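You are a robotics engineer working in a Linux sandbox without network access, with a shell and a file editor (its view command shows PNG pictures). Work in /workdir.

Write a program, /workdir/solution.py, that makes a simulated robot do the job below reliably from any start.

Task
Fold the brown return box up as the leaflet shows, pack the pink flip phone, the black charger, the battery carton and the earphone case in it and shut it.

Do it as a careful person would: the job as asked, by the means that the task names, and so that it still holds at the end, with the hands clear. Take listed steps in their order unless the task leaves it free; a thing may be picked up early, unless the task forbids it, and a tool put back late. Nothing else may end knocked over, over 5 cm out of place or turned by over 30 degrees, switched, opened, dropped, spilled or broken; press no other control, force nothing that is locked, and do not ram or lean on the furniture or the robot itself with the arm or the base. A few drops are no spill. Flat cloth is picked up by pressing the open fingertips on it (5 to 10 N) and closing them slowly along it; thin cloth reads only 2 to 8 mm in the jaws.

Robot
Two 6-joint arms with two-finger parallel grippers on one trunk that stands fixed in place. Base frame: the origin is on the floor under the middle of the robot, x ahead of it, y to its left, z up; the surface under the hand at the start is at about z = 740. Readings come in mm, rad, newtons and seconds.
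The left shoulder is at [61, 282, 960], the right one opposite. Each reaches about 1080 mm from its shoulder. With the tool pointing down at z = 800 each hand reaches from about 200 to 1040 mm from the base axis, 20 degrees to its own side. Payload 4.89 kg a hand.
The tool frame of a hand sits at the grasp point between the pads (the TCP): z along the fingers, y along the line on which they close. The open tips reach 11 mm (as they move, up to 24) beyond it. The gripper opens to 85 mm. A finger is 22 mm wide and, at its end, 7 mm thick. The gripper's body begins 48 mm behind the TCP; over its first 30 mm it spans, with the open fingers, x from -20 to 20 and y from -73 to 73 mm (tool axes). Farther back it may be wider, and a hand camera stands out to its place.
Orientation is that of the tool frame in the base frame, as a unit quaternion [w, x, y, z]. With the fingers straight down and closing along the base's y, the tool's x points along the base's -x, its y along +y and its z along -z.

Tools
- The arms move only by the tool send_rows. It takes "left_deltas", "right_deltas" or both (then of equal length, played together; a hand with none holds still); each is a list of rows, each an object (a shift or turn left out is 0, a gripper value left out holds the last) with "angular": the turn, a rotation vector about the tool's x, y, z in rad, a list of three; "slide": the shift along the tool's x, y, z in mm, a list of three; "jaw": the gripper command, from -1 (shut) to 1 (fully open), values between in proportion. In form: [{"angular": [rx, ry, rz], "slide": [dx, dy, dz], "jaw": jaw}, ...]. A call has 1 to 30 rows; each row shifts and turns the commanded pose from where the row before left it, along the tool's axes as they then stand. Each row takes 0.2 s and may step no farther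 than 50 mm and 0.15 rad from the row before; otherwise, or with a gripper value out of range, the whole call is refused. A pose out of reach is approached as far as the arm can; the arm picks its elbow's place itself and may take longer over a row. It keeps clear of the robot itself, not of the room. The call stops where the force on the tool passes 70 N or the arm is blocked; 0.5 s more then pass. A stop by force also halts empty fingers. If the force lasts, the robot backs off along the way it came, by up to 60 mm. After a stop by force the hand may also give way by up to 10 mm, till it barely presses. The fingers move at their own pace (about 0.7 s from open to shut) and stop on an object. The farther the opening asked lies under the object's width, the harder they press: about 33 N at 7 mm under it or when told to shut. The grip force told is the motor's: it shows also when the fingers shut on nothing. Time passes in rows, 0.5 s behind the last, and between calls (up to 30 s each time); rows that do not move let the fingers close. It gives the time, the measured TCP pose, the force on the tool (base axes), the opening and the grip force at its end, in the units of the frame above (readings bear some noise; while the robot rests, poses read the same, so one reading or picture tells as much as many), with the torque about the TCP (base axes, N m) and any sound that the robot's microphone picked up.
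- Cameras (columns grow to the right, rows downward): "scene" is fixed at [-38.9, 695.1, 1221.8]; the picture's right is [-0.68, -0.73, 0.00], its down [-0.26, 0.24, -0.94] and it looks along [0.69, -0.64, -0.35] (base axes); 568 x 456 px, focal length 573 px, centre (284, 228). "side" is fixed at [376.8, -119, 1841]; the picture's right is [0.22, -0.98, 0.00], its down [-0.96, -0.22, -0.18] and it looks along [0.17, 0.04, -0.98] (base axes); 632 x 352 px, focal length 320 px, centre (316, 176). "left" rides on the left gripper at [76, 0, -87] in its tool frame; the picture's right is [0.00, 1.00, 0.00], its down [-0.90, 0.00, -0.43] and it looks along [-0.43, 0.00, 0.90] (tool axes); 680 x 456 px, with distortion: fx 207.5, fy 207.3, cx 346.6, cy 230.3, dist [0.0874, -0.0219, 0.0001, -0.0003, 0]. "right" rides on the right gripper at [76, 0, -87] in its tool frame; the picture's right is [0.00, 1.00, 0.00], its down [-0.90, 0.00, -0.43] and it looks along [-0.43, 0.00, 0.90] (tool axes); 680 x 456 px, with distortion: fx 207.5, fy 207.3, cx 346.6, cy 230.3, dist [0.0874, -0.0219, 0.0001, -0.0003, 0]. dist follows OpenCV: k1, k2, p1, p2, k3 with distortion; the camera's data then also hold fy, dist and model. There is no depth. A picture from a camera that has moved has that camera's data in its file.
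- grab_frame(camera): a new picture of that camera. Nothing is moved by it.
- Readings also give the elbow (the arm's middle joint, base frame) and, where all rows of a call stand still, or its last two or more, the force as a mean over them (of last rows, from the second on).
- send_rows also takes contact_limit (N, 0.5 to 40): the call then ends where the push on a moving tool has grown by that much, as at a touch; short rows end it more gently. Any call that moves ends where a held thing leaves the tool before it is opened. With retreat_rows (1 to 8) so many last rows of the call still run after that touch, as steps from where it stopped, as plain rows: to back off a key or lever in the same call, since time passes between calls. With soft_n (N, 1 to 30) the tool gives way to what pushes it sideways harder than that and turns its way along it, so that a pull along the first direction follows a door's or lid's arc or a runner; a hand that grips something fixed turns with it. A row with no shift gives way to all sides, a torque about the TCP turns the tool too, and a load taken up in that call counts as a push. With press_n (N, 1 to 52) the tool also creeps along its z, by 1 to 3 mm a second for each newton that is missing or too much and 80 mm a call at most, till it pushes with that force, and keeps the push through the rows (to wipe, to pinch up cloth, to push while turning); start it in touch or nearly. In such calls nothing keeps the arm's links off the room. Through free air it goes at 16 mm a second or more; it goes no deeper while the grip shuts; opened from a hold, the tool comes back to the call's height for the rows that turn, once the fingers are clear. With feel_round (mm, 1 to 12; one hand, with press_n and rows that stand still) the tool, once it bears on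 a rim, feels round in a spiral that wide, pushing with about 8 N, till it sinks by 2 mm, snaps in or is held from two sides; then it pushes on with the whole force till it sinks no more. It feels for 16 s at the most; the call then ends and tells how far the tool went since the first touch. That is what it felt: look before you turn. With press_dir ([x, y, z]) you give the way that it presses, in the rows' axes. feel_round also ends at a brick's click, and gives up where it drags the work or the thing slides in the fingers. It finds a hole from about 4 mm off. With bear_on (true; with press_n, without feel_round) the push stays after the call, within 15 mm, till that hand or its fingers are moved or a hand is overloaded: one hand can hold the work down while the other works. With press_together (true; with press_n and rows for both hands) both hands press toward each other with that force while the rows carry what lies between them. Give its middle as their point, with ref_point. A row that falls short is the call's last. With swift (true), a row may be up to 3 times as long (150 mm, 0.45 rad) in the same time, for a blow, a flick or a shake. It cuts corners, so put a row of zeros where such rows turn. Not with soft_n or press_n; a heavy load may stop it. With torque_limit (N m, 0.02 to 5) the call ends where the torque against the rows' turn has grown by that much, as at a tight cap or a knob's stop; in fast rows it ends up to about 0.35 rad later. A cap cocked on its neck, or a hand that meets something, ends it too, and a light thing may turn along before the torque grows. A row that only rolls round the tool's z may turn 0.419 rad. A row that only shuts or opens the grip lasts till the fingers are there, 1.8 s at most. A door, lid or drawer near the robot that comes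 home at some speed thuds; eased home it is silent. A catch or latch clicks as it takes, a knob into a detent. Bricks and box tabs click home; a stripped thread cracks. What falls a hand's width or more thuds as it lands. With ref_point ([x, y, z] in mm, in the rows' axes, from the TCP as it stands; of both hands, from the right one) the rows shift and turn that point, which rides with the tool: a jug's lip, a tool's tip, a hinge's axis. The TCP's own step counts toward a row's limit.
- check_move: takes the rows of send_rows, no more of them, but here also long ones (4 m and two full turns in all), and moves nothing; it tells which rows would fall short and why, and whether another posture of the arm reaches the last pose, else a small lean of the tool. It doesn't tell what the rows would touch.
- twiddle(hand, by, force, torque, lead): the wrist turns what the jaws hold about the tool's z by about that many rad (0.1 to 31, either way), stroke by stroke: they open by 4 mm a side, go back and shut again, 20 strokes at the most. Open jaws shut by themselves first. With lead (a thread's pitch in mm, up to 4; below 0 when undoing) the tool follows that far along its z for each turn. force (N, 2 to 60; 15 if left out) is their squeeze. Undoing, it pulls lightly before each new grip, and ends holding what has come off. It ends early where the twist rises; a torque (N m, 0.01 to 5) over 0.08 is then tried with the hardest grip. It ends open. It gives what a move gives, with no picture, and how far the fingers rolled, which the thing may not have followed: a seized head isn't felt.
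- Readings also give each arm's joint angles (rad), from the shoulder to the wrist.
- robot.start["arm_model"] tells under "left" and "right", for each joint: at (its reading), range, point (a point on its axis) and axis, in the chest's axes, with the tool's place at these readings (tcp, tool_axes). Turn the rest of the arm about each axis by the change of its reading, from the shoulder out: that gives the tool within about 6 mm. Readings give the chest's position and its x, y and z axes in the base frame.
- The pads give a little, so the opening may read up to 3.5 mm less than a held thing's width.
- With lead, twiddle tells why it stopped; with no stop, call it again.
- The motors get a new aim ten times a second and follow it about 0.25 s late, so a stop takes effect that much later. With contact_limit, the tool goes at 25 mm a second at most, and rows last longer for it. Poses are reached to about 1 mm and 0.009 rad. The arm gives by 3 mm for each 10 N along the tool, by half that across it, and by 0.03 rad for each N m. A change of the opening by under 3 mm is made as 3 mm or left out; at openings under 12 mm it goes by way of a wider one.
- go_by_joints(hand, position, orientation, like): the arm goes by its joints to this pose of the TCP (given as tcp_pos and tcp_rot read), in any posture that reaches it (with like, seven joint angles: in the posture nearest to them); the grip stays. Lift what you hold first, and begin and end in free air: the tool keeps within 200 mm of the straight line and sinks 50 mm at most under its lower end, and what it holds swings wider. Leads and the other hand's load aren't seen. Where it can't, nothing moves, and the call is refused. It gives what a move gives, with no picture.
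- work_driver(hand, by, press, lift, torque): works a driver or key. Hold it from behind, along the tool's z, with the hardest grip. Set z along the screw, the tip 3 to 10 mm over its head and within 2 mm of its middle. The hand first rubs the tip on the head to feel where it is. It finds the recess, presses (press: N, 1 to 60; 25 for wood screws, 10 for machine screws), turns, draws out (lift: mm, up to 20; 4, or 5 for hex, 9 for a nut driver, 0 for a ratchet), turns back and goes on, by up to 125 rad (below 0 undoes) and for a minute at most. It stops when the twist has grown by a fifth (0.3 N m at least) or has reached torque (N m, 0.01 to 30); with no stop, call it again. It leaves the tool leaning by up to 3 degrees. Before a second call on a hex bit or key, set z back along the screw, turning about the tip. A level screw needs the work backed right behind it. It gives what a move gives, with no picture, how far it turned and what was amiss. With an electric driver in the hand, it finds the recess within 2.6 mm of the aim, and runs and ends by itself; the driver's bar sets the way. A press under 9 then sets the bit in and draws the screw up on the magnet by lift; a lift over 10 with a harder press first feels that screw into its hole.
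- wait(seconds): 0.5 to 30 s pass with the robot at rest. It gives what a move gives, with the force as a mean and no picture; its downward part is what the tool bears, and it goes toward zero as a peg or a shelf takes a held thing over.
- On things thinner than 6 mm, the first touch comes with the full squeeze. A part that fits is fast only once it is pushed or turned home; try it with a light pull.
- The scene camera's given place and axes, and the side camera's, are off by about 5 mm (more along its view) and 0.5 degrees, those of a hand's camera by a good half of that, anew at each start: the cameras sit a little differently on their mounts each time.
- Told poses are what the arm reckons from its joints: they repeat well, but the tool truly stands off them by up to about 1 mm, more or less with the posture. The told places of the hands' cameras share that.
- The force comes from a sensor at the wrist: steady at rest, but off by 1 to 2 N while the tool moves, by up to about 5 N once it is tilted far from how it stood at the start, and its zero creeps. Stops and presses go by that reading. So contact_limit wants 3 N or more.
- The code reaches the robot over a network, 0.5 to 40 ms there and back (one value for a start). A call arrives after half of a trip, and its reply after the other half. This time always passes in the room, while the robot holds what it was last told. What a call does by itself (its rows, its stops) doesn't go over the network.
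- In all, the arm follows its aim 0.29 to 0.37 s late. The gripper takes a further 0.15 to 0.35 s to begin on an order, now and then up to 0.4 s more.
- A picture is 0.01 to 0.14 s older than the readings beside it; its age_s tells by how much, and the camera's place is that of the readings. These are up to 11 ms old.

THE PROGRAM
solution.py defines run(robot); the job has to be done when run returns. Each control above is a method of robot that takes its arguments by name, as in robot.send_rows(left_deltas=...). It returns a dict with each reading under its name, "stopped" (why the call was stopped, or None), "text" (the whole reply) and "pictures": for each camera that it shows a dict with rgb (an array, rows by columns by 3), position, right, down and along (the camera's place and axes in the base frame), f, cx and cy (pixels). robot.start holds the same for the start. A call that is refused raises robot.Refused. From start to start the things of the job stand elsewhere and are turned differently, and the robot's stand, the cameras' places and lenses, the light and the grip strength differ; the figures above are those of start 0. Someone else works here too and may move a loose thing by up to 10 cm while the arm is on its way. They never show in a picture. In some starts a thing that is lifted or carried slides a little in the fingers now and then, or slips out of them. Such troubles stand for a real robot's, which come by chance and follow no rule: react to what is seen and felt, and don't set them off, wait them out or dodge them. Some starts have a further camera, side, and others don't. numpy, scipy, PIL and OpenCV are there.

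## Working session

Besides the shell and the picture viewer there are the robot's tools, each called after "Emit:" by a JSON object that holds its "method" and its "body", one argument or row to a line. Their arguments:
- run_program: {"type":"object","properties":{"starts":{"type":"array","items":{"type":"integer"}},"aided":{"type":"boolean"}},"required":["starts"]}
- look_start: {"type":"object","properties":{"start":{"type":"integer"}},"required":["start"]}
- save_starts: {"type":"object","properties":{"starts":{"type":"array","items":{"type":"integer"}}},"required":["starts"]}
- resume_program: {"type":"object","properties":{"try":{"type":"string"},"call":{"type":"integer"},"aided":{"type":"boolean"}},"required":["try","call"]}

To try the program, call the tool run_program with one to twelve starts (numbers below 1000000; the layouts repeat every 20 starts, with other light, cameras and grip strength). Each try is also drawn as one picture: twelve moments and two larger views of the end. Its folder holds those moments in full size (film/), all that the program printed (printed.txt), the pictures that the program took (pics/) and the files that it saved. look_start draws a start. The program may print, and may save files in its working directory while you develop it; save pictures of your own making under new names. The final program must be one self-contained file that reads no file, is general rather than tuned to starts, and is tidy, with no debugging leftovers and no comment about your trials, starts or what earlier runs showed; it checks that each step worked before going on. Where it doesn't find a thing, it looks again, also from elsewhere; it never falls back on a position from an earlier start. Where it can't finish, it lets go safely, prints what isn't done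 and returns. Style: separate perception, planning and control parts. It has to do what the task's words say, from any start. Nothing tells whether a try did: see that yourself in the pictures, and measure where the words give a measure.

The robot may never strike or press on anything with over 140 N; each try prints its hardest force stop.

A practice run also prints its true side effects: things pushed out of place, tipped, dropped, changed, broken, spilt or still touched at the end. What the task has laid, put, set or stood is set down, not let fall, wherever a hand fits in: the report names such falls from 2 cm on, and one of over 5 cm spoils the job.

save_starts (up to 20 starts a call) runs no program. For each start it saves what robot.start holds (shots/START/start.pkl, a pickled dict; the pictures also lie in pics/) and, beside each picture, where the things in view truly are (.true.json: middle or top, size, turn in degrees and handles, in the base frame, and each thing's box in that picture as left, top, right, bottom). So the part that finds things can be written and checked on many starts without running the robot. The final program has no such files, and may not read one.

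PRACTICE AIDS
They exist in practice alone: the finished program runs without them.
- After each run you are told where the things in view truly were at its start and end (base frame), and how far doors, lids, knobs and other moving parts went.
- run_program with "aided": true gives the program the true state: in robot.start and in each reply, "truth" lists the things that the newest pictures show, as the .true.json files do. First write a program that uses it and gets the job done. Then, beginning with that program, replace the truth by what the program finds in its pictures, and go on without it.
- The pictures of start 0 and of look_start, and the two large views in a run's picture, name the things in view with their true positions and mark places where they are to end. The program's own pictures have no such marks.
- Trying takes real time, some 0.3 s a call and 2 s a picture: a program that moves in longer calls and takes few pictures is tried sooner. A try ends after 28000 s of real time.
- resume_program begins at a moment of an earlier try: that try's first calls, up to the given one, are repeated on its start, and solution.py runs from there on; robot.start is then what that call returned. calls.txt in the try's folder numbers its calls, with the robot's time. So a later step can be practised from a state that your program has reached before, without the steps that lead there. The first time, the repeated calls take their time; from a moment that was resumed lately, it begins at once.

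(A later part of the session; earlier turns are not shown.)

```bash
cd /workdir && wc -l src/*.py && cat src/p4_job.py
```

```text
  198 src/p0_geometry.py
  383 src/p1_perception.py
  412 src/p2_planning.py
  146 src/p3_control.py
  527 src/p4_job.py
   90 src/z_dev.py
 1756 total


# ======================================================================================
# The job
# ======================================================================================

# A step is done when its check holds. outcomes lists the sets of angles at which it may leave
# the creases that it moves, the expected one first; focus is the Y at which to look afterwards.
Step = namedtuple('Step', 'name action check outcomes focus')
Load = namedtuple('Load', 'hand thing grip state source')


def outcomes(names, *angle_sets):
    return [dict(zip(names, np.atleast_1d(angles).tolist())) for angles in angle_sets]


class Job:
    def __init__(self, robot):
        self.arms = Arms(robot)
        self.eyes = Eyes(self.arms)
        self.table = None
        self.box = None
        self.things = {}
        self.packed = set()
        self.holder = None

    def steps(self):
        def reached(name, least):
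            return lambda: self.box.get(name, 0) >= least

        first = leftward_side(self.box)
        for side in (first, -first):
            names = [f'{HAND[side]} {part}' for part in ('side', 'front ear', 'back ear')]
            yield Step(f'raise the {names[0]}', partial(self.raise_side, side), reached(names[0], 75),
                       outcomes(names, (88, -27, -27), (75, -10, -10), *[(a, 0, 0) for a in (0, 20, 40, 60)]), -10)
        for side, end in ((RIGHT, -1), (RIGHT, 1), (LEFT, 1), (LEFT, -1)):
            name = f"{HAND[side]} {'front' if end < 0 else 'back'} ear"
            yield Step(f'fold in the {name}', partial(self.fold_ear, side, end), reached(name, 60),
                       outcomes([name], 90, -27, 0, 30), 40 * end)
        yield Step('stand up and lock the front wall', self.lock_front, self.is_locked,
                   outcomes(('front', 'top', 'inner'), (90, 90, 90), (0, 0, 0), (25, 0, 0), (50, 0, 0),
                            (50, 33, 0), (52, 55, 25), (52, 55, 50), (70, 70, 60)), -30)
        for side in (LEFT, RIGHT):
            name = f'{HAND[side]} wing'
            yield Step(f'raise the {name}', partial(self.raise_wing, side), reached(name, 90),
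                       outcomes([name], 90, 0, 25, 50, 72), 100)
        yield Step('raise the flap', self.raise_flap, reached('flap', 45), outcomes(['flap'], 45, 0, 20), 280)
        yield Step('raise the back wall', self.raise_back, reached('back', 41),
                   outcomes(('back', 'lid'), (41, 1), (0, 0), (10, 0), (20, 0), (30, 0)), 30)
        for thing in THINGS + THINGS:
            yield Step(f'pack the {thing.name}', partial(self.pack, thing), partial(self.is_packed, thing), [{}], -20)
        yield Step('shut the lid', self.shut_lid, reached('lid', 90),
                   outcomes(('back', 'lid', 'flap'), (89, 91, 88), (41, 1, 45), (48, 22, 45), (52, 42, 50),
                            (60, 55, 55), (80, 70, 50), (88, 80, 70)), -90)

    def run(self):
        """Returns the names of the steps that are not done."""
        if not self.persist('find the box and the things', self.find_everything):
            return ['finding the box and the things']
        steps = list(self.steps())
        for index, step in enumerate(steps):
            if not self.persist(step.name, partial(self.carry_out, step), partial(self.review, step)):
                return list(dict.fromkeys(later.name for later in steps[index:] if later is step or not later.check()))
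        return []

    def persist(self, name, attempt, recover=None, tries=6):
        for count in range(tries):
            try:
                if count and recover and recover():
                    return True
                attempt()
                return True
            except Trouble as trouble:
                print(f'{name}: {trouble}')
                self.let_go()
        return False

    def carry_out(self, step):
        if step.check():
            return
        step.action()
        if not self.review(step):
            raise Trouble('the pictures do not show it done')

    def review(self, step):
        self.inspect(step.focus, step.outcomes)
        return step.check()

    # ---- Looking ----

    def survey(self):
        views = []
        for x in (470, 700):
            self.arms.travel({hand: Pose(vec(x, -200 * hand, 1050), pointing((-1, 0)), 85) for hand in HAND}, 200)
            views += self.eyes.look(LEFT, RIGHT)
        return views

    def find_everything(self):
        self.eyes = Eyes(self.arms)
        views = self.survey()
        self.table = self.eyes.table = find_table(views)
        for view in views:
            view.keep_to(self.table)
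        self.box = find_blank(views, self.table)
        if not self.box:
            raise Trouble('the box is not in sight')
        views += self.calibrate(views)
        for thing in THINGS:
            self.search_table(thing, views)

    def calibrate(self, survey):
        """Learns the errors of the camera mounts from views of the blank with the wrists turned."""
        x, y = placed(BLANK_MIDDLE, self.box)
        views = []
        for spin, offset in ((0, (60, 100)), (130, (-30, 110)), (70, (20, 110))):
            self.arms.travel({hand: Pose(vec(x + offset[0], y - hand * offset[1], 885),
                                         turn(EZ, hand * spin) @ pointing((-1, 0)), 0) for hand in HAND}, 100)
            views += self.eyes.look(LEFT, RIGHT)
        if not calibrate_cameras(survey + views, self.box, self.eyes.cameras.values()):
            raise Trouble('the views of the box do not agree')
        return views

    def search_table(self, thing, views):
        front, right, left = self.table
        middle, half_size = (front + 240, (left + right) / 2), vec(240, (left - right) / 2)
        if not self.note(thing, find_thing(views, thing, middle, half_size)):
            raise Trouble(f'the {thing.name} is not in sight')

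    def inspect(self, focus=0, alternatives=({},)):
        """Lifts both hands over the box and brings all that is known of the scene up to date."""
        self.release_holder()
        height = max(150, *(box_height({**self.box, **angles}) + 40 for angles in alternatives))
        self.arms.travel({hand: viewpoint(hand, self.box, focus, height) for hand in HAND}, height - 20)
        views = self.eyes.look(LEFT, RIGHT)
        box = track_box(views, self.box, alternatives)
        if not box:
            views = self.survey()
            box = track_box(views, self.box, alternatives)
        if not box:
            raise Trouble('the box is not in sight')
        self.box = box
        for thing in THINGS:
            if thing.name in self.packed or not self.note(thing, refine_thing(views, thing, self.things[thing.name])):
                self.sight(views, thing)

    def sight(self, views, thing):
        """Looks for a thing round its last known place, and notes where it is seen."""
        last = self.things[thing.name]
        return self.note(thing, find_thing(views, thing, (last['x'], last['y']), 150, last['z']))

    def note(self, thing, found):
        if found:
            self.things[thing.name] = dict(found, z=floor_height(found, self.box), seen=True)
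        return found and self.things[thing.name]

    def confirm_box(self, *hands, tolerance=6):
        """Looks from where the hands are, before a touch, and returns the box frame."""
        box = track_box(self.eyes.look(*hands), self.box)
        if not box or displacement(self.box, box) > tolerance:
            self.box = box or self.box
            raise Trouble('the box is not where it was')
        self.box = box
        return box_frame(box)

    # ---- Touching ----

    def clearance(self):
        return max(70, box_height(self.box) + 25)

    def descend(self, hand, pose, frame=BASE_FRAME):
        """Goes down to a pose in free air, stopping at any touch."""
        height = self.arms.aim[hand].tcp[2] - in_base(pose, frame).tcp[2]
        self.arms.move({hand: [raised(pose, min(height, 45))]}, frame, 25)
        if self.arms.move({hand: [pose]}, frame, 15, contact_limit=6):
            raise Trouble(f'the {HAND[hand]} hand met something on its way down')

    def hold_down(self, hand, rest, partner, depth=13):
        """One hand presses the box to the table while the other waits above its pose partner."""
        frame = box_frame(self.box)
        self.arms.travel({hand: rest, -hand: partner}, self.clearance(), frame)
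        self.descend(hand, raised(rest, 5), frame)
        self.holder = hand
        self.arms.move({hand: [raised(rest, -depth)]}, frame, 5)
        if self.arms.force(hand)[2] < 10:
            raise Trouble('the holding hand found nothing to press on')
        return self.confirm_box(LEFT, RIGHT)

    def lift(self, hand, height):
        aim = self.arms.aim[hand]._replace(gap=None)
        rise = TABLE_Z + height + 24 - aim.tcp[2]
        if rise > 1:
            self.arms.move({hand: [raised(aim, rise)]}, step=25)

    def release_holder(self):
        if self.holder:
            hand, self.holder = self.holder, None
            self.lift(hand, 70)

    def let_go(self):
        """Puts back what is carried, frees the fingers and lifts the hands, the holder last."""
        if self.arms.carrying:
            self.put_back()
        for hand in sorted(HAND, key=lambda each: each == self.holder):
            with suppress(Trouble):
                gap = self.arms.pose(hand).gap
                if gap > 0.5 and self.arms.grip_force(hand) > 3:
                    self.arms.set_gap(hand, gap + 14)
                self.lift(hand, self.clearance() if self.box else 150)
        self.holder = None

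    def rest(self, *hands):
        self.arms.travel({hand: Pose(vec(480, -430 * hand, 1000), pointing((-1, 0)), None) for hand in hands}, 200)

    # ---- Making room ----

    def make_ready(self):
        """Moves things out of the way, and the box to its work place once it has a wall to take."""
        for _ in range(8):
            room = needed_room(self.table, self.box)
            in_the_way = [thing for thing in THINGS if thing.name not in self.packed
                          and any(overlap(thing.footprint(self.things[thing.name]), area) for area in room)]
            standing = [side for side in HAND if self.box.get(f'{HAND[side]} side', 0) > 70]
            if in_the_way:
                self.take(in_the_way[0])
                self.park(room)
            elif standing and not well_placed(self.table, self.box):
                self.slide_box(standing[0])
            else:
                return
            self.inspect()
        raise Trouble('no room could be made')

    def others(self, thing):
        return [other.footprint(self.things[other.name]) for other in THINGS if other is not thing]

    def park(self, room):
        """Sets the thing in the hand down outside the room."""
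        _, thing, _, held, gripped = self.arms.carrying
        place = parking_place(thing, dict(held, z=0.0), room, self.others(thing), self.table)
        if not place:
            raise Trouble(f'there is no place for the {thing.name}')
        goal = carried(held, gripped, place)
        swept = inflated(np.vstack([thing.footprint(held), thing.footprint(place)]), 5)
        height = max([15] + [32 for other in self.others(thing) if overlap(swept, other)]
                     + [top + 10 for plan, top in standing_panels(self.box) if overlap(swept, plan)])
        self.carry([raised(gripped, height), raised(goal, height)])
        self.set_down(goal)
        self.things[thing.name] = place

    def slide_box(self, side):
        """Takes the box by a standing side and slides it to its work place."""
        self.rest(RIGHT)
        path = slide_path(self.box, work_place(self.table, self.box))
        pinch = tip_at((side * SIDE_X, 0, 27), pointing(FRONT), 0)
        self.arms.travel({LEFT: pinch._replace(gap=30)}, self.clearance(), box_frame(self.box))
        frame = self.confirm_box(LEFT)
        self.descend(LEFT, pinch._replace(gap=None), frame)
        if not 0.5 < self.arms.set_gap(LEFT, 0) < 5:
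            raise Trouble('the fingers missed the side')
        self.arms.move({LEFT: [in_base(pinch, box_frame(pose)) for pose in path]}, step=14)
        self.box.update(path[-1])
        self.arms.set_gap(LEFT, 30)

    # ---- Folding ----

    def pry(self, hand, crease, frame, push=14):
        """Loosens a flat panel and lifts it from a new hold, which is taken anew when it is lost.
        Returns the way on till the panel is nearly upright."""
        def resistance():
            return self.arms.force(hand) @ frame[1] @ crease.outward

        self.descend(hand, crease.at(crease.width + 6, 6), frame)
        preload, loosened = 5.5, False
        for _ in range(7):
            self.arms.move({hand: crease.to_edge(preload)}, frame, 4)
            dev('edge', round(preload, 1), self.arms.force(hand) @ frame[1], round(resistance(), 1))
            preload = min(preload + np.clip((push - resistance()) / 2.5, -1, 3), 11)
            self.arms.move({hand: crease.lift(preload, loosened)}, frame, 12)
            holds = resistance() > 3
            dev('lift', loosened, round(resistance(), 1))
            if holds and loosened:
                return crease.stand_up(preload)
            self.arms.move({hand: crease.back_off(16 if loosened else 7)}, frame, 12)
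            loosened = holds
        raise Trouble('the fingers get no hold on the edge')

    def fold_panel(self, hand, crease, rest, fold, dwell):
        """Raises a panel and holds it bent past its goal, so that it springs back to there."""
        origin, axes = frame = self.hold_down(-hand, rest, crease.at(crease.width + 6, 6))
        self.arms.move({hand: self.pry(hand, crease, frame) + crease.bend(fold)}, frame, 12)
        aim, radius = fold, crease.width - 9
        for _ in range(dwell):
            pose = self.arms.pose(hand)
            out, z = crease.measure((pose.tcp - origin) @ axes, axes.T @ pose.axes)
            aim += np.clip(fold - bearing((out, z - HALF)) - np.degrees(HALF / radius), -2, 7)
            self.arms.move({hand: [crease.on_face(aim, radius)] * 2}, frame, 3)
        self.arms.move({hand: crease.leave(fold)}, frame, 25)

    def raise_side(self, side):
        self.make_ready()
        hand = LEFT if side == leftward_side(self.box) else RIGHT
        own_side = box_frame(self.box)[1].T @ vec(0, hand, 0)
        self.fold_panel(hand, Crease((side * SIDE_X, 0), (side, 0), WALL),
                        holding((-side * 45, 0), own_side[:2], 10), 151, 5)

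    def fold_ear(self, side, end):
        self.make_ready()
        start, push, bend, leave = ear_strokes(side, end)
        frame = self.hold_down(-side, holding((-side * 45, 0), (-side, 0), 10), start)
        self.descend(side, start, frame)
        for way, step in ((push, 8), (bend, 15), (leave, 20)):
            self.arms.move({side: way}, frame, step)

    def lock_front(self):
        self.make_ready()
        crease = Crease((0, -END_Y), FRONT, 90.5)
        bent = self.box.get('inner', 0) > 0
        start, strokes, leave = roll_strokes(bent)
        creased = self.box.get('top', 0) > 0
        first = start if creased else crease.at(crease.width + 6, 6)
        frame = self.hold_down(RIGHT, holding((25, 25), (1, 1), 20), first)
        if not creased:
            fold, away = front_wall_strokes(crease)
            self.arms.move({LEFT: self.pry(LEFT, crease, frame, 12) + fold}, frame, 12)
            self.arms.wait(2)
            self.arms.move({LEFT: away}, frame, 25)
            self.box.update(front=50, top=33)
            self.arms.move({LEFT: [start]}, frame)
            frame = self.confirm_box(LEFT, RIGHT, tolerance=12)
        for way, step in strokes:
            self.arms.move({LEFT: way}, frame, step)
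        self.arms.wait(2)
        dev('roll gap', self.arms.grip_force(LEFT), self.arms.pose(LEFT).gap)
        if not 6.5 < self.arms.pose(LEFT).gap < 11:
            raise Trouble('the inner wall does not lie against the front wall')
        self.arms.set_gap(LEFT, 20)
        self.arms.move({LEFT: [leave]}, frame, 25)
        self.seat_tabs(frame)

    def seat_tabs(self, frame):
        """Presses on the middle of the front wall, then over each tab, till both have clicked home."""
        for x, depth in ((-10, 12), (-50, 14), (50, 14)):
            seat = tip_at((x, -61, RIM), pointing((-1, 0)), 0)
            self.arms.move({LEFT: [raised(seat, 24)] * 4 + [raised(seat, 6)]}, frame, 15)
            self.arms.move({LEFT: [raised(seat, -depth)] * 3}, frame, 3)
            dev('seat', x, depth, self.arms.force(LEFT), self.arms.clicks)
            self.arms.move({LEFT: [raised(seat, 30)]}, frame, 15)
            if self.arms.clicks >= 2:
                return
            self.release_holder()
            self.rest(RIGHT)
        raise Trouble('the tabs were not heard to click')

    def is_locked(self):
        return self.box.get('inner', 0) >= 90 and self.arms.clicks >= 2

    def raise_wing(self, side):
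        self.make_ready()
        self.fold_panel(side, Crease((side * WING_X, 185), (side, 0), WING),
                        holding((-side * 35, 172), (-side, 0), 10), 156, 5)

    def raise_flap(self):
        self.make_ready()
        self.fold_panel(RIGHT, Crease((15, END_Y + WALL + LID), BACK, FLAP), holding((-35, 150), (-1, -1), 20), 96, 0)

    def raise_back(self):
        self.make_ready()
        frame = self.hold_down(LEFT, holding_rim(-40), wing_grip(0, 14, 24), 10)
        if self.box.get('back', 0) < 12:
            self.descend(RIGHT, wing_grip(0, 14, 24), frame)
            if not 0.5 < self.arms.set_gap(RIGHT, 0) < 5:
                raise Trouble('the fingers missed the wing')
            self.arms.move({RIGHT: [wing_grip(angle, 14, 0) for angle in range(5, 56, 5)]}, frame, 15)
            self.arms.wait(2)
            self.arms.set_gap(RIGHT, 30)
            self.arms.move({RIGHT: [wing_grip(55, 60, 30)]}, frame, 20)
        start, under, lift, leave = back_wall_strokes()
        self.arms.move({RIGHT: [raised(start, 76)._replace(tcp=start.tcp + (10, 0, 76)), start]}, frame, 25)
        self.arms.move({RIGHT: under}, frame, 12)
        self.arms.move({RIGHT: lift}, frame, 12)
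        self.arms.wait(3)
        self.arms.move({RIGHT: leave}, frame, 15)
        self.box.update(back=41, lid=1)

    # ---- Packing ----

    def locate(self, hand, thing):
        """Finds a thing from close above it: from several sides, then by searching the table."""
        misses = 0
        for _ in range(7):
            last = self.things[thing.name]
            dx, dy = ((55, 0), (0, 60), (0, -60))[misses % 3]
            above = Pose(vec(last['x'] + dx, last['y'] + dy, 880), pointing((-1, 0)), 85)
            self.arms.travel({hand: above}, self.clearance() + 10)
            found = self.sight(self.eyes.look(hand), thing)
            if found and distance(found, last) < 35:
                return found
            dev('locate', thing.name, found)
            misses += not found
            if not found and misses % 3 == 0:
                self.search_table(thing, self.survey())
                self.rest(-hand)
        raise Trouble(f'the {thing.name} is not in sight')

    def choose_hand(self, thing):
        """The hand on the thing's side; the other one gets out of the way."""
        hand = LEFT if self.things[thing.name]['y'] > self.box['y'] else RIGHT
        self.rest(-hand)
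        return hand

    def take(self, thing):
        """Grips a thing, after a last look at it from between the fingers."""
        hand, last = self.choose_hand(thing), None
        for _ in range(4):
            state = self.locate(hand, thing)
            grip, pose = choose_grip(hand, thing, state, self.others(thing), self.box)
            self.arms.travel({hand: pose._replace(gap=grip.width + (10 if state['z'] else 16))}, self.clearance() + 10)
            pose = pose._replace(gap=None)
            self.arms.move({hand: [raised(pose, 45)]}, step=25)
            if (last and distance(state, last) < 3) or refine_thing(self.eyes.look(hand), thing, state):
                break
            dev('not confirmed', thing.name)
            last = state
        else:
            raise Trouble(f'the {thing.name} does not stay in its place')
        self.descend(hand, pose)
        self.arms.set_gap(hand, grip.width - grip.squeeze)
        dev('grip', thing.name, grip, self.arms.pose(hand).gap, self.arms.grip_force(hand))
        self.arms.carrying = Load(hand, thing, grip, state, pose)
        self.packed.discard(thing.name)
        self.check_load()
        return self.arms.carrying

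    def check_load(self):
        hand, thing, grip, _, _ = self.arms.carrying
        if not (grip.width - 4.5 < self.arms.pose(hand).gap < grip.width + 2.5 and self.arms.grip_force(hand) > 3):
            raise Trouble(f'the {thing.name} is not in the fingers')

    def carry(self, way):
        self.arms.move({self.arms.carrying.hand: way}, step=25)
        self.check_load()

    def set_down(self, goal):
        """Lowers the load till it rests, and lets go of it."""
        hand, thing, grip, _, _ = self.arms.carrying
        if not self.arms.move({hand: [raised(goal, 5)]}, step=5, contact_limit=4):
            self.arms.move({hand: [raised(goal, -4)]}, step=1, contact_limit=4)
        self.check_load()
        dev('down', thing.name, round(self.arms.pose(hand).tcp[2] - goal.tcp[2], 1), self.arms.force(hand))
        if self.arms.pose(hand).tcp[2] > goal.tcp[2] + 14:
            raise Trouble(f'something lies under the {thing.name}')
        self.arms.set_gap(hand, grip.width + 8)
        self.arms.carrying = None
        self.lift(hand, 70)

    def put_back(self):
        """Returns a load to where it was taken from; a lost one will be looked for under the hand."""
        hand, thing, _, held, source = self.arms.carrying
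        try:
            self.check_load()
            if np.linalg.norm(self.arms.aim[hand].tcp - source.tcp) > 5:
                self.arms.travel({hand: source}, RIM + 20, step=25)
            self.set_down(source)
        except Trouble:
            x, y, _ = self.arms.pose(hand).tcp
            self.things[thing.name] = dict(held, x=x, y=y, seen=False)
        self.arms.carrying = None

    def pack(self, thing):
        if thing.name in self.packed:
            self.locate(self.choose_hand(thing), thing)
            if self.is_packed(thing):
                return
        if self.take(thing).grip != GRIPS[thing.name][0]:
            self.park([placed(zone, self.box) for zone in WORK_ZONES])
            self.take(thing)
        hand, _, _, held, gripped = self.arms.carrying
        goal = carried(held, gripped, packed_state(hand, thing, held, gripped, self.box))
        self.carry(way_in(SLOTS[thing.name], held, gripped, goal, self.box))
        self.box = track_box(self.eyes.look(hand), self.box) or self.box
        state = packed_state(hand, thing, held, gripped, self.box)
        goal = carried(held, gripped, state)
        self.carry([raised(goal, OVER_RIM)])
        self.set_down(goal)
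        self.things[thing.name] = dict(state, seen=False)
        self.packed.add(thing.name)

    def is_packed(self, thing):
        state = self.things[thing.name]
        return thing.name in self.packed and state['seen'] and lies_inside(thing, state, self.box)

    # ---- Shutting ----

    def shut_lid(self):
        self.make_ready()
        start, strokes = lid_strokes()
        frame = self.hold_down(LEFT, holding_rim(-10), start, 10)
        self.descend(RIGHT, start, frame)
        for way, step in strokes:
            self.arms.move({RIGHT: way}, frame, step)
        self.holder = None
        self.arms.move({LEFT: [raised(holding_rim(-10), 5), tucking(-105, 58)]}, frame, 10)
        self.arms.move({RIGHT: [lid_ajar(27), lid_ajar(22)]}, frame, 6)
        self.arms.move({LEFT: [tucking(-88, 66)]}, frame, 20)
        self.arms.move({LEFT: [on_flap(flap, 22) for flap in (45, 55, 65, 75)]}, frame, 6)
        self.arms.move({LEFT: [on_flap(flap, 22) for flap in (85, 93, 100)]}, frame, 5)
        for opening in (18, 14, 10):
            self.arms.move({RIGHT: [lid_ajar(opening)]}, frame, 4)
        self.arms.move({LEFT: [tucking(-75, 55), tucking(-110, 100)]}, frame, 15)
        for opening in (6, 3, 1, -0.5):
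            self.arms.move({RIGHT: [lid_ajar(opening)]}, frame, 4)
            dev('press', opening, self.arms.force(RIGHT))
            if self.arms.force(RIGHT)[2] > 14:
                break
        self.arms.wait(5)
        clear = lid_ajar(0)
        self.arms.move({RIGHT: [clear._replace(tcp=clear.tcp + shift) for shift in ((0, 3, 3), (0, 6, 60))]}, frame, 10)


def run(robot):
    job = Job(robot)
    left_over = job.run()
    try:
        job.rest(LEFT, RIGHT)
    except Trouble as trouble:
        print(f'withdrawing the hands: {trouble}')
    print('Not done: ' + '; '.join(left_over) if left_over else 'The box is folded, packed and shut.')
```

```bash
cd /workdir && cat src/p1_perception.py
```

```text
# ======================================================================================
# Perception
# ======================================================================================

def colour_field(rgb, colour):
    """About 1 where a picture (scaled so that the table is white) shows the colour, else 0."""
    r, g, b = np.moveaxis(rgb, -1, 0)
    total = np.minimum(r + g + b + 0.3, 2.8)
    if colour == 'brown':
        field = (r - b - np.maximum(abs(r + b - 2 * g) - 0.1, 0)) / total / 0.12
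    elif colour == 'pink':
        field = np.minimum(r - g, 2 * (b - g)) / total / 0.12
    elif colour == 'teal':
        field = (g - r - 1.5 * np.maximum(abs(b - g) - 0.08, 0)) / total / 0.18
    elif colour == 'blue':
        field = np.minimum(b - g, 2 * (g - r)) / total / 0.1
    else:
        most, least = rgb.max(-1), rgb.min(-1)
        field = np.minimum((0.72 - most) / 0.42, (0.2 - (most - least) / (most + least + 0.05)) / 0.13)
    return np.clip(field, 0, 1.1).astype(np.float32)


def sample(image, uv, outside=0):
    uv = np.asarray(uv, np.float32)
    grid = uv.reshape(-1, 1, 2) if uv.ndim == 2 else uv
    values = cv2.remap(image, grid, None, cv2.INTER_LINEAR, borderValue=outside)
    return values.reshape(uv.shape[:-1] + image.shape[2:])


def fill_hulls(size, point_sets):
    mask = np.zeros(size, np.uint8)
    for uv in point_sets:
        uv = uv[np.isfinite(uv[:, 0])]
        if len(uv) > 2:
            cv2.fillConvexPoly(mask, cv2.convexHull((np.clip(uv, -4e3, 4e3) * 8).astype(np.int32)), 1, shift=3)
    return mask


class Camera:
    """What is learnt about a hand camera: the error of its mount and the colour of the table."""

    def __init__(self):
        self.mount = np.zeros(6)
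        self.white = None
        self.maps = None

    def rectify(self, picture):
        """The picture without distortion, and the mask of its usable pixels."""
        rgb = picture['rgb']
        if self.maps is None:
            rows, columns = rgb.shape[:2]
            f, cx, cy = picture['f'], picture['cx'], picture['cy']
            lens = np.array([[f, 0, cx], [0, picture.get('fy', f), cy], [0, 0, 1.0]])
            ideal = np.array([[f, 0, cx], [0, f, cy], [0, 0, 1.0]])
            dist = np.array(picture.get('dist', np.zeros(5)), float)
            u, v = cv2.initUndistortRectifyMap(lens, dist, None, ideal, (columns, rows), cv2.CV_32FC1)
            radius = np.hypot(*np.meshgrid(np.arange(columns) - cx, np.arange(rows) - cy)) / f
            self.maps = u, v, (u > 2) & (u < columns - 3) & (v > 2) & (v < rows - 3) & (radius < 1.65)
        u, v, usable = self.maps
        return cv2.remap(rgb, u, v, cv2.INTER_LINEAR).astype(np.float32), usable


class View:
    """One picture of a hand camera, as a pinhole picture with the hands masked out."""

    def __init__(self, picture, camera, hands):
        self.camera = camera
        self.position = np.array(picture['position'], float)
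        self.axes = np.array([picture['right'], picture['down'], picture['along']], float)
        self.f, self.centre = picture['f'], vec(picture['cx'], picture['cy']) - 0.5
        rgb, usable = camera.rectify(picture)
        self.size = usable.shape
        blocks = [block @ axes.T + tcp for tcp, axes, gap in hands for block in hand_blocks(gap)]
        covered = fill_hulls(self.size, [self.project(b) for b in blocks
                                         if np.linalg.norm(b.mean(0) - self.position) > 35])
        self.clear = (usable & (covered == 0)).astype(np.float32)
        if camera.white is None:
            camera.white = self.table_colour(rgb)
        self.rgb = cv2.GaussianBlur(rgb / camera.white, (0, 0), 0.7)
        self.fields = {}

    def table_colour(self, rgb):
        """The commonest bright colour of the surface under the camera."""
        offsets = np.stack(np.meshgrid(np.arange(-150, 220, 4), np.arange(-280, 280, 4), [0]), -1)
        uv = self.project(offsets.reshape(-1, 3) + vec(*self.position[:2], TABLE_Z))
        colours = sample(rgb, uv)[sample(self.clear, uv) > 0.99]
        blue = colours[:, 2]
        return np.median(colours[blue > 0.8 * np.percentile(blue, 90)], 0).astype(np.float32)

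    def project(self, points):
        mount = self.camera.mount
        local = (points - self.position) @ self.axes.T - mount[:3]
        local = local + np.cross(np.radians(mount[3:]), local)
        depth = np.where(local[..., 2:] > 8, local[..., 2:], np.nan)
        return self.centre + self.f * local[..., :2] / depth

    def keep_to(self, table):
        """Masks out all that is not seen against the table's top."""
        outline = np.array(rectangle(table.front + 3, table.front + 600, table.right + 8, table.left - 8))
        grid = np.linspace(np.linspace(outline[0], outline[1], 40), np.linspace(outline[3], outline[2], 40), 40)
        points = np.column_stack([grid.reshape(-1, 2), np.full(1600, TABLE_Z)])
        self.clear *= fill_hulls(self.size, [self.project(points)])

    def field(self, colour):
        if colour not in self.fields:
            self.fields[colour] = colour_field(self.rgb, colour)
        return self.fields[colour]


class Map:
    """Views laid onto a level plane, each cell taken from the camera that sees it most steeply.
    Models are cast onto it from the cameras or, if plumb, straight down."""

    def __init__(self, views, centre, half_size, cell, height=0.0, plumb=False):
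        self.cell, self.z = cell, TABLE_Z + height
        self.corner = np.array(centre[:2], float) - half_size
        self.position = np.mean([view.position for view in views], 0) + plumb * 1e6 * EZ
        xs, ys = (np.arange(0, 2 * half, cell) for half in np.broadcast_to(half_size, 2))
        self.xy = np.stack(np.meshgrid(xs, ys), -1) + self.corner
        points = np.dstack([self.xy, np.full(self.xy.shape[:2], self.z)])
        self.size = points.shape[:2]
        self.rgb = np.zeros(points.shape, np.float32)
        nearest = np.full(self.size, np.inf)
        for view in views:
            uv = np.nan_to_num(view.project(points), nan=-9)
            distance = np.linalg.norm(points - view.position, axis=-1)
            better = (sample(view.clear, uv) > 0.99) & (distance < nearest)
            self.rgb[better], nearest[better] = sample(view.rgb, uv)[better], distance[better]
        self.clear = np.isfinite(nearest).astype(np.float32)

    def project(self, points):
        rays = points - self.position
        scale = (self.z - self.position[2]) / np.minimum(rays[..., 2:], -20)
        return (self.position[:2] + scale * rays[..., :2] - self.corner) / self.cell

    def field(self, colour):
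        return colour_field(self.rgb, colour) * self.clear


def silhouette(view, solids):
    return fill_hulls(view.size, [view.project(shape.hull @ axes.T + origin) for shape, origin, axes in solids])


def rim_points(solids):
    return np.vstack([shape.rim @ axes.T + origin for shape, origin, axes in solids])


def find_edges(view, solids, colour, span):
    """Where the outline of a model truly runs, searched within span pixels along its normals.

    Returns the indices of the rim points that were found, their places and normals in the
    picture, and the number of rim points that should have been seen.
    """
    points = rim_points(solids)
    tangents = np.vstack([shape.tangents @ axes.T for shape, _, axes in solids])
    uv = np.nan_to_num(view.project(points), nan=-99)
    along = np.nan_to_num(view.project(points + tangents), nan=-98) - uv
    length = np.linalg.norm(along, axis=1, keepdims=True) + 1e-9
    normals = along[:, ::-1] * (1, -1) / length
    mask = silhouette(view, solids).astype(np.float32)
    normals *= np.sign(sample(mask, uv - 3 * normals) - sample(mask, uv + 3 * normals))[:, None]
    keep = (length[:, 0] > 0.15) & normals.any(1)
    for offset, inside in ((-4, True), (1.6, False), (5, False)):
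        keep &= (sample(mask, uv + offset * normals) > 0.5) == inside
        keep &= sample(view.clear, uv + offset * normals) > 0.99
    index = np.flatnonzero(keep)
    if not len(index):
        return index, uv[index], normals[index], 0
    uv, normals = uv[index], normals[index]

    offsets = np.arange(-span - 3, span + 3.1, 0.5)
    lines = uv[:, None] + offsets[:, None] * normals[:, None]
    profile = sample(view.field(colour), lines)
    box = np.ones((1, 6), np.float32) / 6
    inner = cv2.filter2D(profile, -1, box, anchor=(5, 0))
    outer = cv2.filter2D(profile, -1, box, anchor=(0, 0))
    seen = cv2.erode(sample(view.clear, lines), np.ones((1, 13))) > 0.99
    step = np.where(seen & (abs(offsets) <= span), inner - outer, 0)
    best = np.argmax(step * (1 - 0.3 * abs(offsets) / span), 1)
    rows = np.arange(len(index))
    near = np.clip(best[:, None] + np.arange(-5, 6), 1, len(offsets) - 2)
    slope = np.maximum(profile[rows[:, None], near - 1] - profile[rows[:, None], near + 1], 0) ** 2 + 1e-9
    place = (slope * offsets[near]).sum(1) / slope.sum(1)
    good = (step[rows, best] > 0.28) & (outer[rows, best] < 0.5)
    return index[good], (uv + place[:, None] * normals)[good], normals[good], len(index)


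Fit = namedtuple('Fit', 'support count')     # share and number of the outline's points that lie on edges


def fit_outline(views, model, colour, state, spread, spans=(12, 8, 5, 4, 3), cameras=()):
    """Adjusts the entries of state named in spread, and the mounts of the given cameras, till the
    outline of model(state) lies on the edges of the colour in the views."""
    bias = [0.0]     # how far blur moves all edges outward, in pixels
    free = [(state, key, sigma) for key, sigma in spread.items()] + [(bias, 0, 0.3)]
    free += [(camera.mount, k, sigma) for camera in cameras
             for k, sigma in enumerate((3, 3, 5, 0.3, 0.3, 0.3))]
    prior = np.array([store[key] for store, key, _ in free], float)
    sigmas = np.array([sigma for _, _, sigma in free])
    for span in spans:
        edges = [find_edges(view, model(state), colour, span) for view in views]
        expected = sum(edge[3] for edge in edges)
        if sum(len(edge[0]) for edge in edges) < 8:
            return Fit(0.0, 0)

        def misses():
            points = rim_points(model(state))
            return np.nan_to_num(np.concatenate([
                ((view.project(points[index]) - found) * normals).sum(1)
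                for view, (index, found, normals, _) in zip(views, edges)])) + bias[0]

        miss = misses()
        slopes = np.zeros((len(miss), len(free)))
        for k, (store, key, _) in enumerate(free):
            store[key] += 0.02
            slopes[:, k] = (misses() - miss) / 0.02
            store[key] -= 0.02
        now = np.array([store[key] for store, key, _ in free], float)
        change = np.zeros(len(free))
        for tolerance in (span / 2, span / 3, span / 4, span / 4):
            weights = 0.3 / (1 + ((miss + slopes @ change) / tolerance) ** 2) ** 2
            normal = slopes.T @ (weights[:, None] * slopes) + np.diag(sigmas ** -2)
            change = np.linalg.solve(normal, (prior - now) / sigmas ** 2 - slopes.T @ (weights * miss))
        for (store, key, _), delta in zip(free, change):
            store[key] += delta
    count = int((abs(miss + slopes @ change) < 0.6 * spans[-1]).sum())
    return Fit(count / expected, count)


def search_pose(chart, model, colour, state, yaws, radius):
    """Moves state to the best match of the model's shadow with the colour on a Map."""
    evidence = (np.minimum(chart.field(colour), 1) - 0.5) * chart.clear
    cells = int(radius / chart.cell)
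    evidence = cv2.copyMakeBorder(evidence, *[cells] * 4, cv2.BORDER_CONSTANT, value=0)
    best = (-np.inf,)
    for yaw in yaws:
        shadow = silhouette(chart, model({**state, 'yaw': yaw})).astype(np.float32)
        _, score, _, place = cv2.minMaxLoc(cv2.matchTemplate(evidence, shadow, cv2.TM_CCORR))
        best = max(best, (score, yaw, place, shadow.sum()))
    score, state['yaw'], place, area = best
    state['x'] += (place[0] - cells) * chart.cell
    state['y'] += (place[1] - cells) * chart.cell
    return 2 * score / max(area, 1)


Table = namedtuple('Table', 'front right left')


def find_table(views):
    """The front and side edges of the table under the survey views."""
    chart = Map(views, (620, 0), vec(400, 720), 3.0)
    xs, ys = chart.xy[0, :, 0], chart.xy[:, 0, 1]
    red, green, blue = np.moveaxis(chart.rgb, -1, 0)
    value = np.where(chart.clear > 0, chart.rgb.max(-1), np.nan)
    middle = np.nan_to_num(value[abs(ys) < 280], nan=0.3)
    step = np.convolve(np.median(middle, 0), np.repeat([1.0, -1.0], 5), 'same')
    front = xs[10:130][np.argmax(step[10:130])] - 1.5
    band = (xs > front + 10) & (xs < front + 400)
    foreign = ((value < 0.5) | (green - np.maximum(red, blue) > 0.08) | np.isnan(value))[:, band].mean(1) > 0.3
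    return Table(front, ys[foreign & (ys < 0)].max(initial=ys[0]), ys[foreign & (ys > 0)].min(initial=ys[-1]))


def find_blank(views, table):
    """The pose of the flat blank, or None."""
    state = dict(x=table.front + 200, y=(table.left + table.right) / 2, yaw=0.0)
    chart = Map(views, (state['x'], state['y']), 400, 4.0)
    search_pose(chart, box_solids, 'brown', state, np.arange(-180, 180, 4.0), 300)
    fit = fit_outline(views, box_solids, 'brown', state, dict(x=20, y=20, yaw=10))
    return state if fit.support > 0.45 and fit.count > 100 else None


def calibrate_cameras(views, state, cameras):
    """Fits the camera mounts and the blank's pose to pairs of views. Tells whether all the pairs
    then show the blank in that pose."""
    fit_outline(views, box_solids, 'brown', state, dict(x=20, y=20, yaw=10), (16, 12, 8, 5, 4, 3), cameras)
    for pair in zip(views[::2], views[1::2]):
        seen = dict(state)
        fit = refine_box(pair, seen)
        dev('   pair', round(displacement(state, seen), 1))
        if fit.support < 0.5 or displacement(state, seen) > 5:
            return False
    return True


def mark_contrast(view, thing, state):
    """How much the faintest of the thing's marks stands out, if it lies in this pose.
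    Marks that are out of sight count as barely seen."""
    origin, axes = flat_frame(state['x'], state['y'], state['yaw'], state['z'])
    contrasts = []
    for x, y, z, half_width, half_length in thing.marks:
        across = np.linspace(-half_width - 4, half_width + 4, 25)
        grid = np.stack(np.meshgrid(x + across, y + np.linspace(-half_length, half_length, 9), [z]), -1)
        uv = np.nan_to_num(view.project(grid[:, :, 0] @ axes.T + origin), nan=-9)
        if sample(view.clear, uv).min() < 0.99:
            return 0.015
        shade = sample(view.rgb, uv).mean((0, 2))
        contrasts.append((shade - np.polyval(np.polyfit(across, shade, 1), across)).std())
    return min(contrasts)


def find_thing(views, thing, centre, half_size, z=0.0):
    """The pose of a thing that lies z above the table within half_size of centre, or None.
    Glare may hide it in one view, so the views are also tried singly."""
    groups = [views] + ([[view] for view in views] if len(views) > 1 else [])
    return next(filter(None, (match_thing(group, thing, centre, half_size, z) for group in groups)), None)


def match_thing(views, thing, centre, half_size, z):
    state = dict(x=centre[0], y=centre[1], yaw=0.0, z=z)
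    chart = Map(views, centre, half_size, 2.0, z + thing.size[2], plumb=True)
    yaws = np.arange(0, 180, 10.0) if thing.marks else [0.0]
    if search_pose(chart, thing.solids, thing.colour, state, yaws, np.max(half_size)) < 0.05:
        return None
    if thing.marks:
        fits = [refine_thing(views, thing, thing.spun(state, angle)) for angle in (0, 90)]
        state = max(filter(None, fits), key=lambda pose: agreement(views, thing.solids(pose), thing.colour),
                    default=None)
        if not state:
            return None
        state = max(state, thing.spun(state, 180),
                    key=lambda pose: sum(mark_contrast(view, thing, pose) for view in views))
    return refine_thing(views, thing, state)


def refine_thing(views, thing, state):
    """The pose of a thing that lies within a few mm of state, or None."""
    state = dict(state)
    spread = dict(x=5, y=5, yaw=10) if thing.marks else dict(x=5, y=5)
    fit = fit_outline(views, thing.solids, thing.colour, state, spread, spans=(8, 6, 5, 4))
    return state if fit.support > 0.45 else None


def refine_box(views, state, doubt=8.0):
    """Fits the box's pose, which is known to about doubt mm, allowing for folded creases that stand
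    a little off their angles."""
    trial = dict(state)
    spread = dict(x=doubt, y=doubt, yaw=4)
    spread.update({name: 4 for name in PANELS if state.get(name) and name not in ('top', 'inner')})
    fit = fit_outline(views, box_solids, 'brown', trial, spread)
    state.update(x=trial['x'], y=trial['y'], yaw=trial['yaw'])
    dev('   fit', round(fit.support, 2), fit.count, *[f'{short(n)}={trial[n]:.0f}' for n in list(spread)[3:]])
    return fit


def agreement(views, solids, colour):
    """How well a model's silhouette covers the colour in the views and nothing else."""
    return sum((silhouette(view, solids) * view.clear * (np.minimum(view.field(colour), 1) - 0.5)).sum()
               for view in views)


def track_box(views, state, alternatives=({},), doubt=8.0):
    """The state of the box, last seen in state, with the likeliest of several sets of crease
    angles; the first of them wins a tie. None if it is not to be seen."""
    def best_near(pose, within):
        trials = [{**state, **angles, **{key: pose[key] for key in ('x', 'y', 'yaw')}} for angles in alternatives]
        fits = [refine_box(views, trial, within) for trial in trials]
        scores = [agreement(views, box_solids(trial), 'brown') - 100 * (i > 0) for i, trial in enumerate(trials)]
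        dev('   scores', np.round(scores - max(scores)))
        index = int(np.argmax(scores))
        return scores[index], trials[index], fits[index]

    score, found, fit = best_near(state, doubt)
    if fit.support < 0.75:
        far = {**state, **alternatives[0]}
        chart = Map(views, placed((0, 50), state), 360, 4.0)
        for swing in (45, 12, 6):
            search_pose(chart, box_solids, 'brown', far, far['yaw'] + np.arange(-swing, swing + 1, 3.0), 140)
        far_score, far_found, far_fit = best_near(far, 8.0)
        if far_score > score and far_fit.support > fit.support + 0.1:
            found, fit = far_found, far_fit
    return found if fit.support > 0.5 and fit.count > 30 else None


def distance(before, after):
    return np.hypot(after['x'] - before['x'], after['y'] - before['y'])


def displacement(before, after):
    """How far the corners of the tray have moved."""
    corners = rectangle(-SIDE_X, SIDE_X, -END_Y, END_Y)
    return np.linalg.norm(placed(corners, after) - placed(corners, before), axis=1).max()
```

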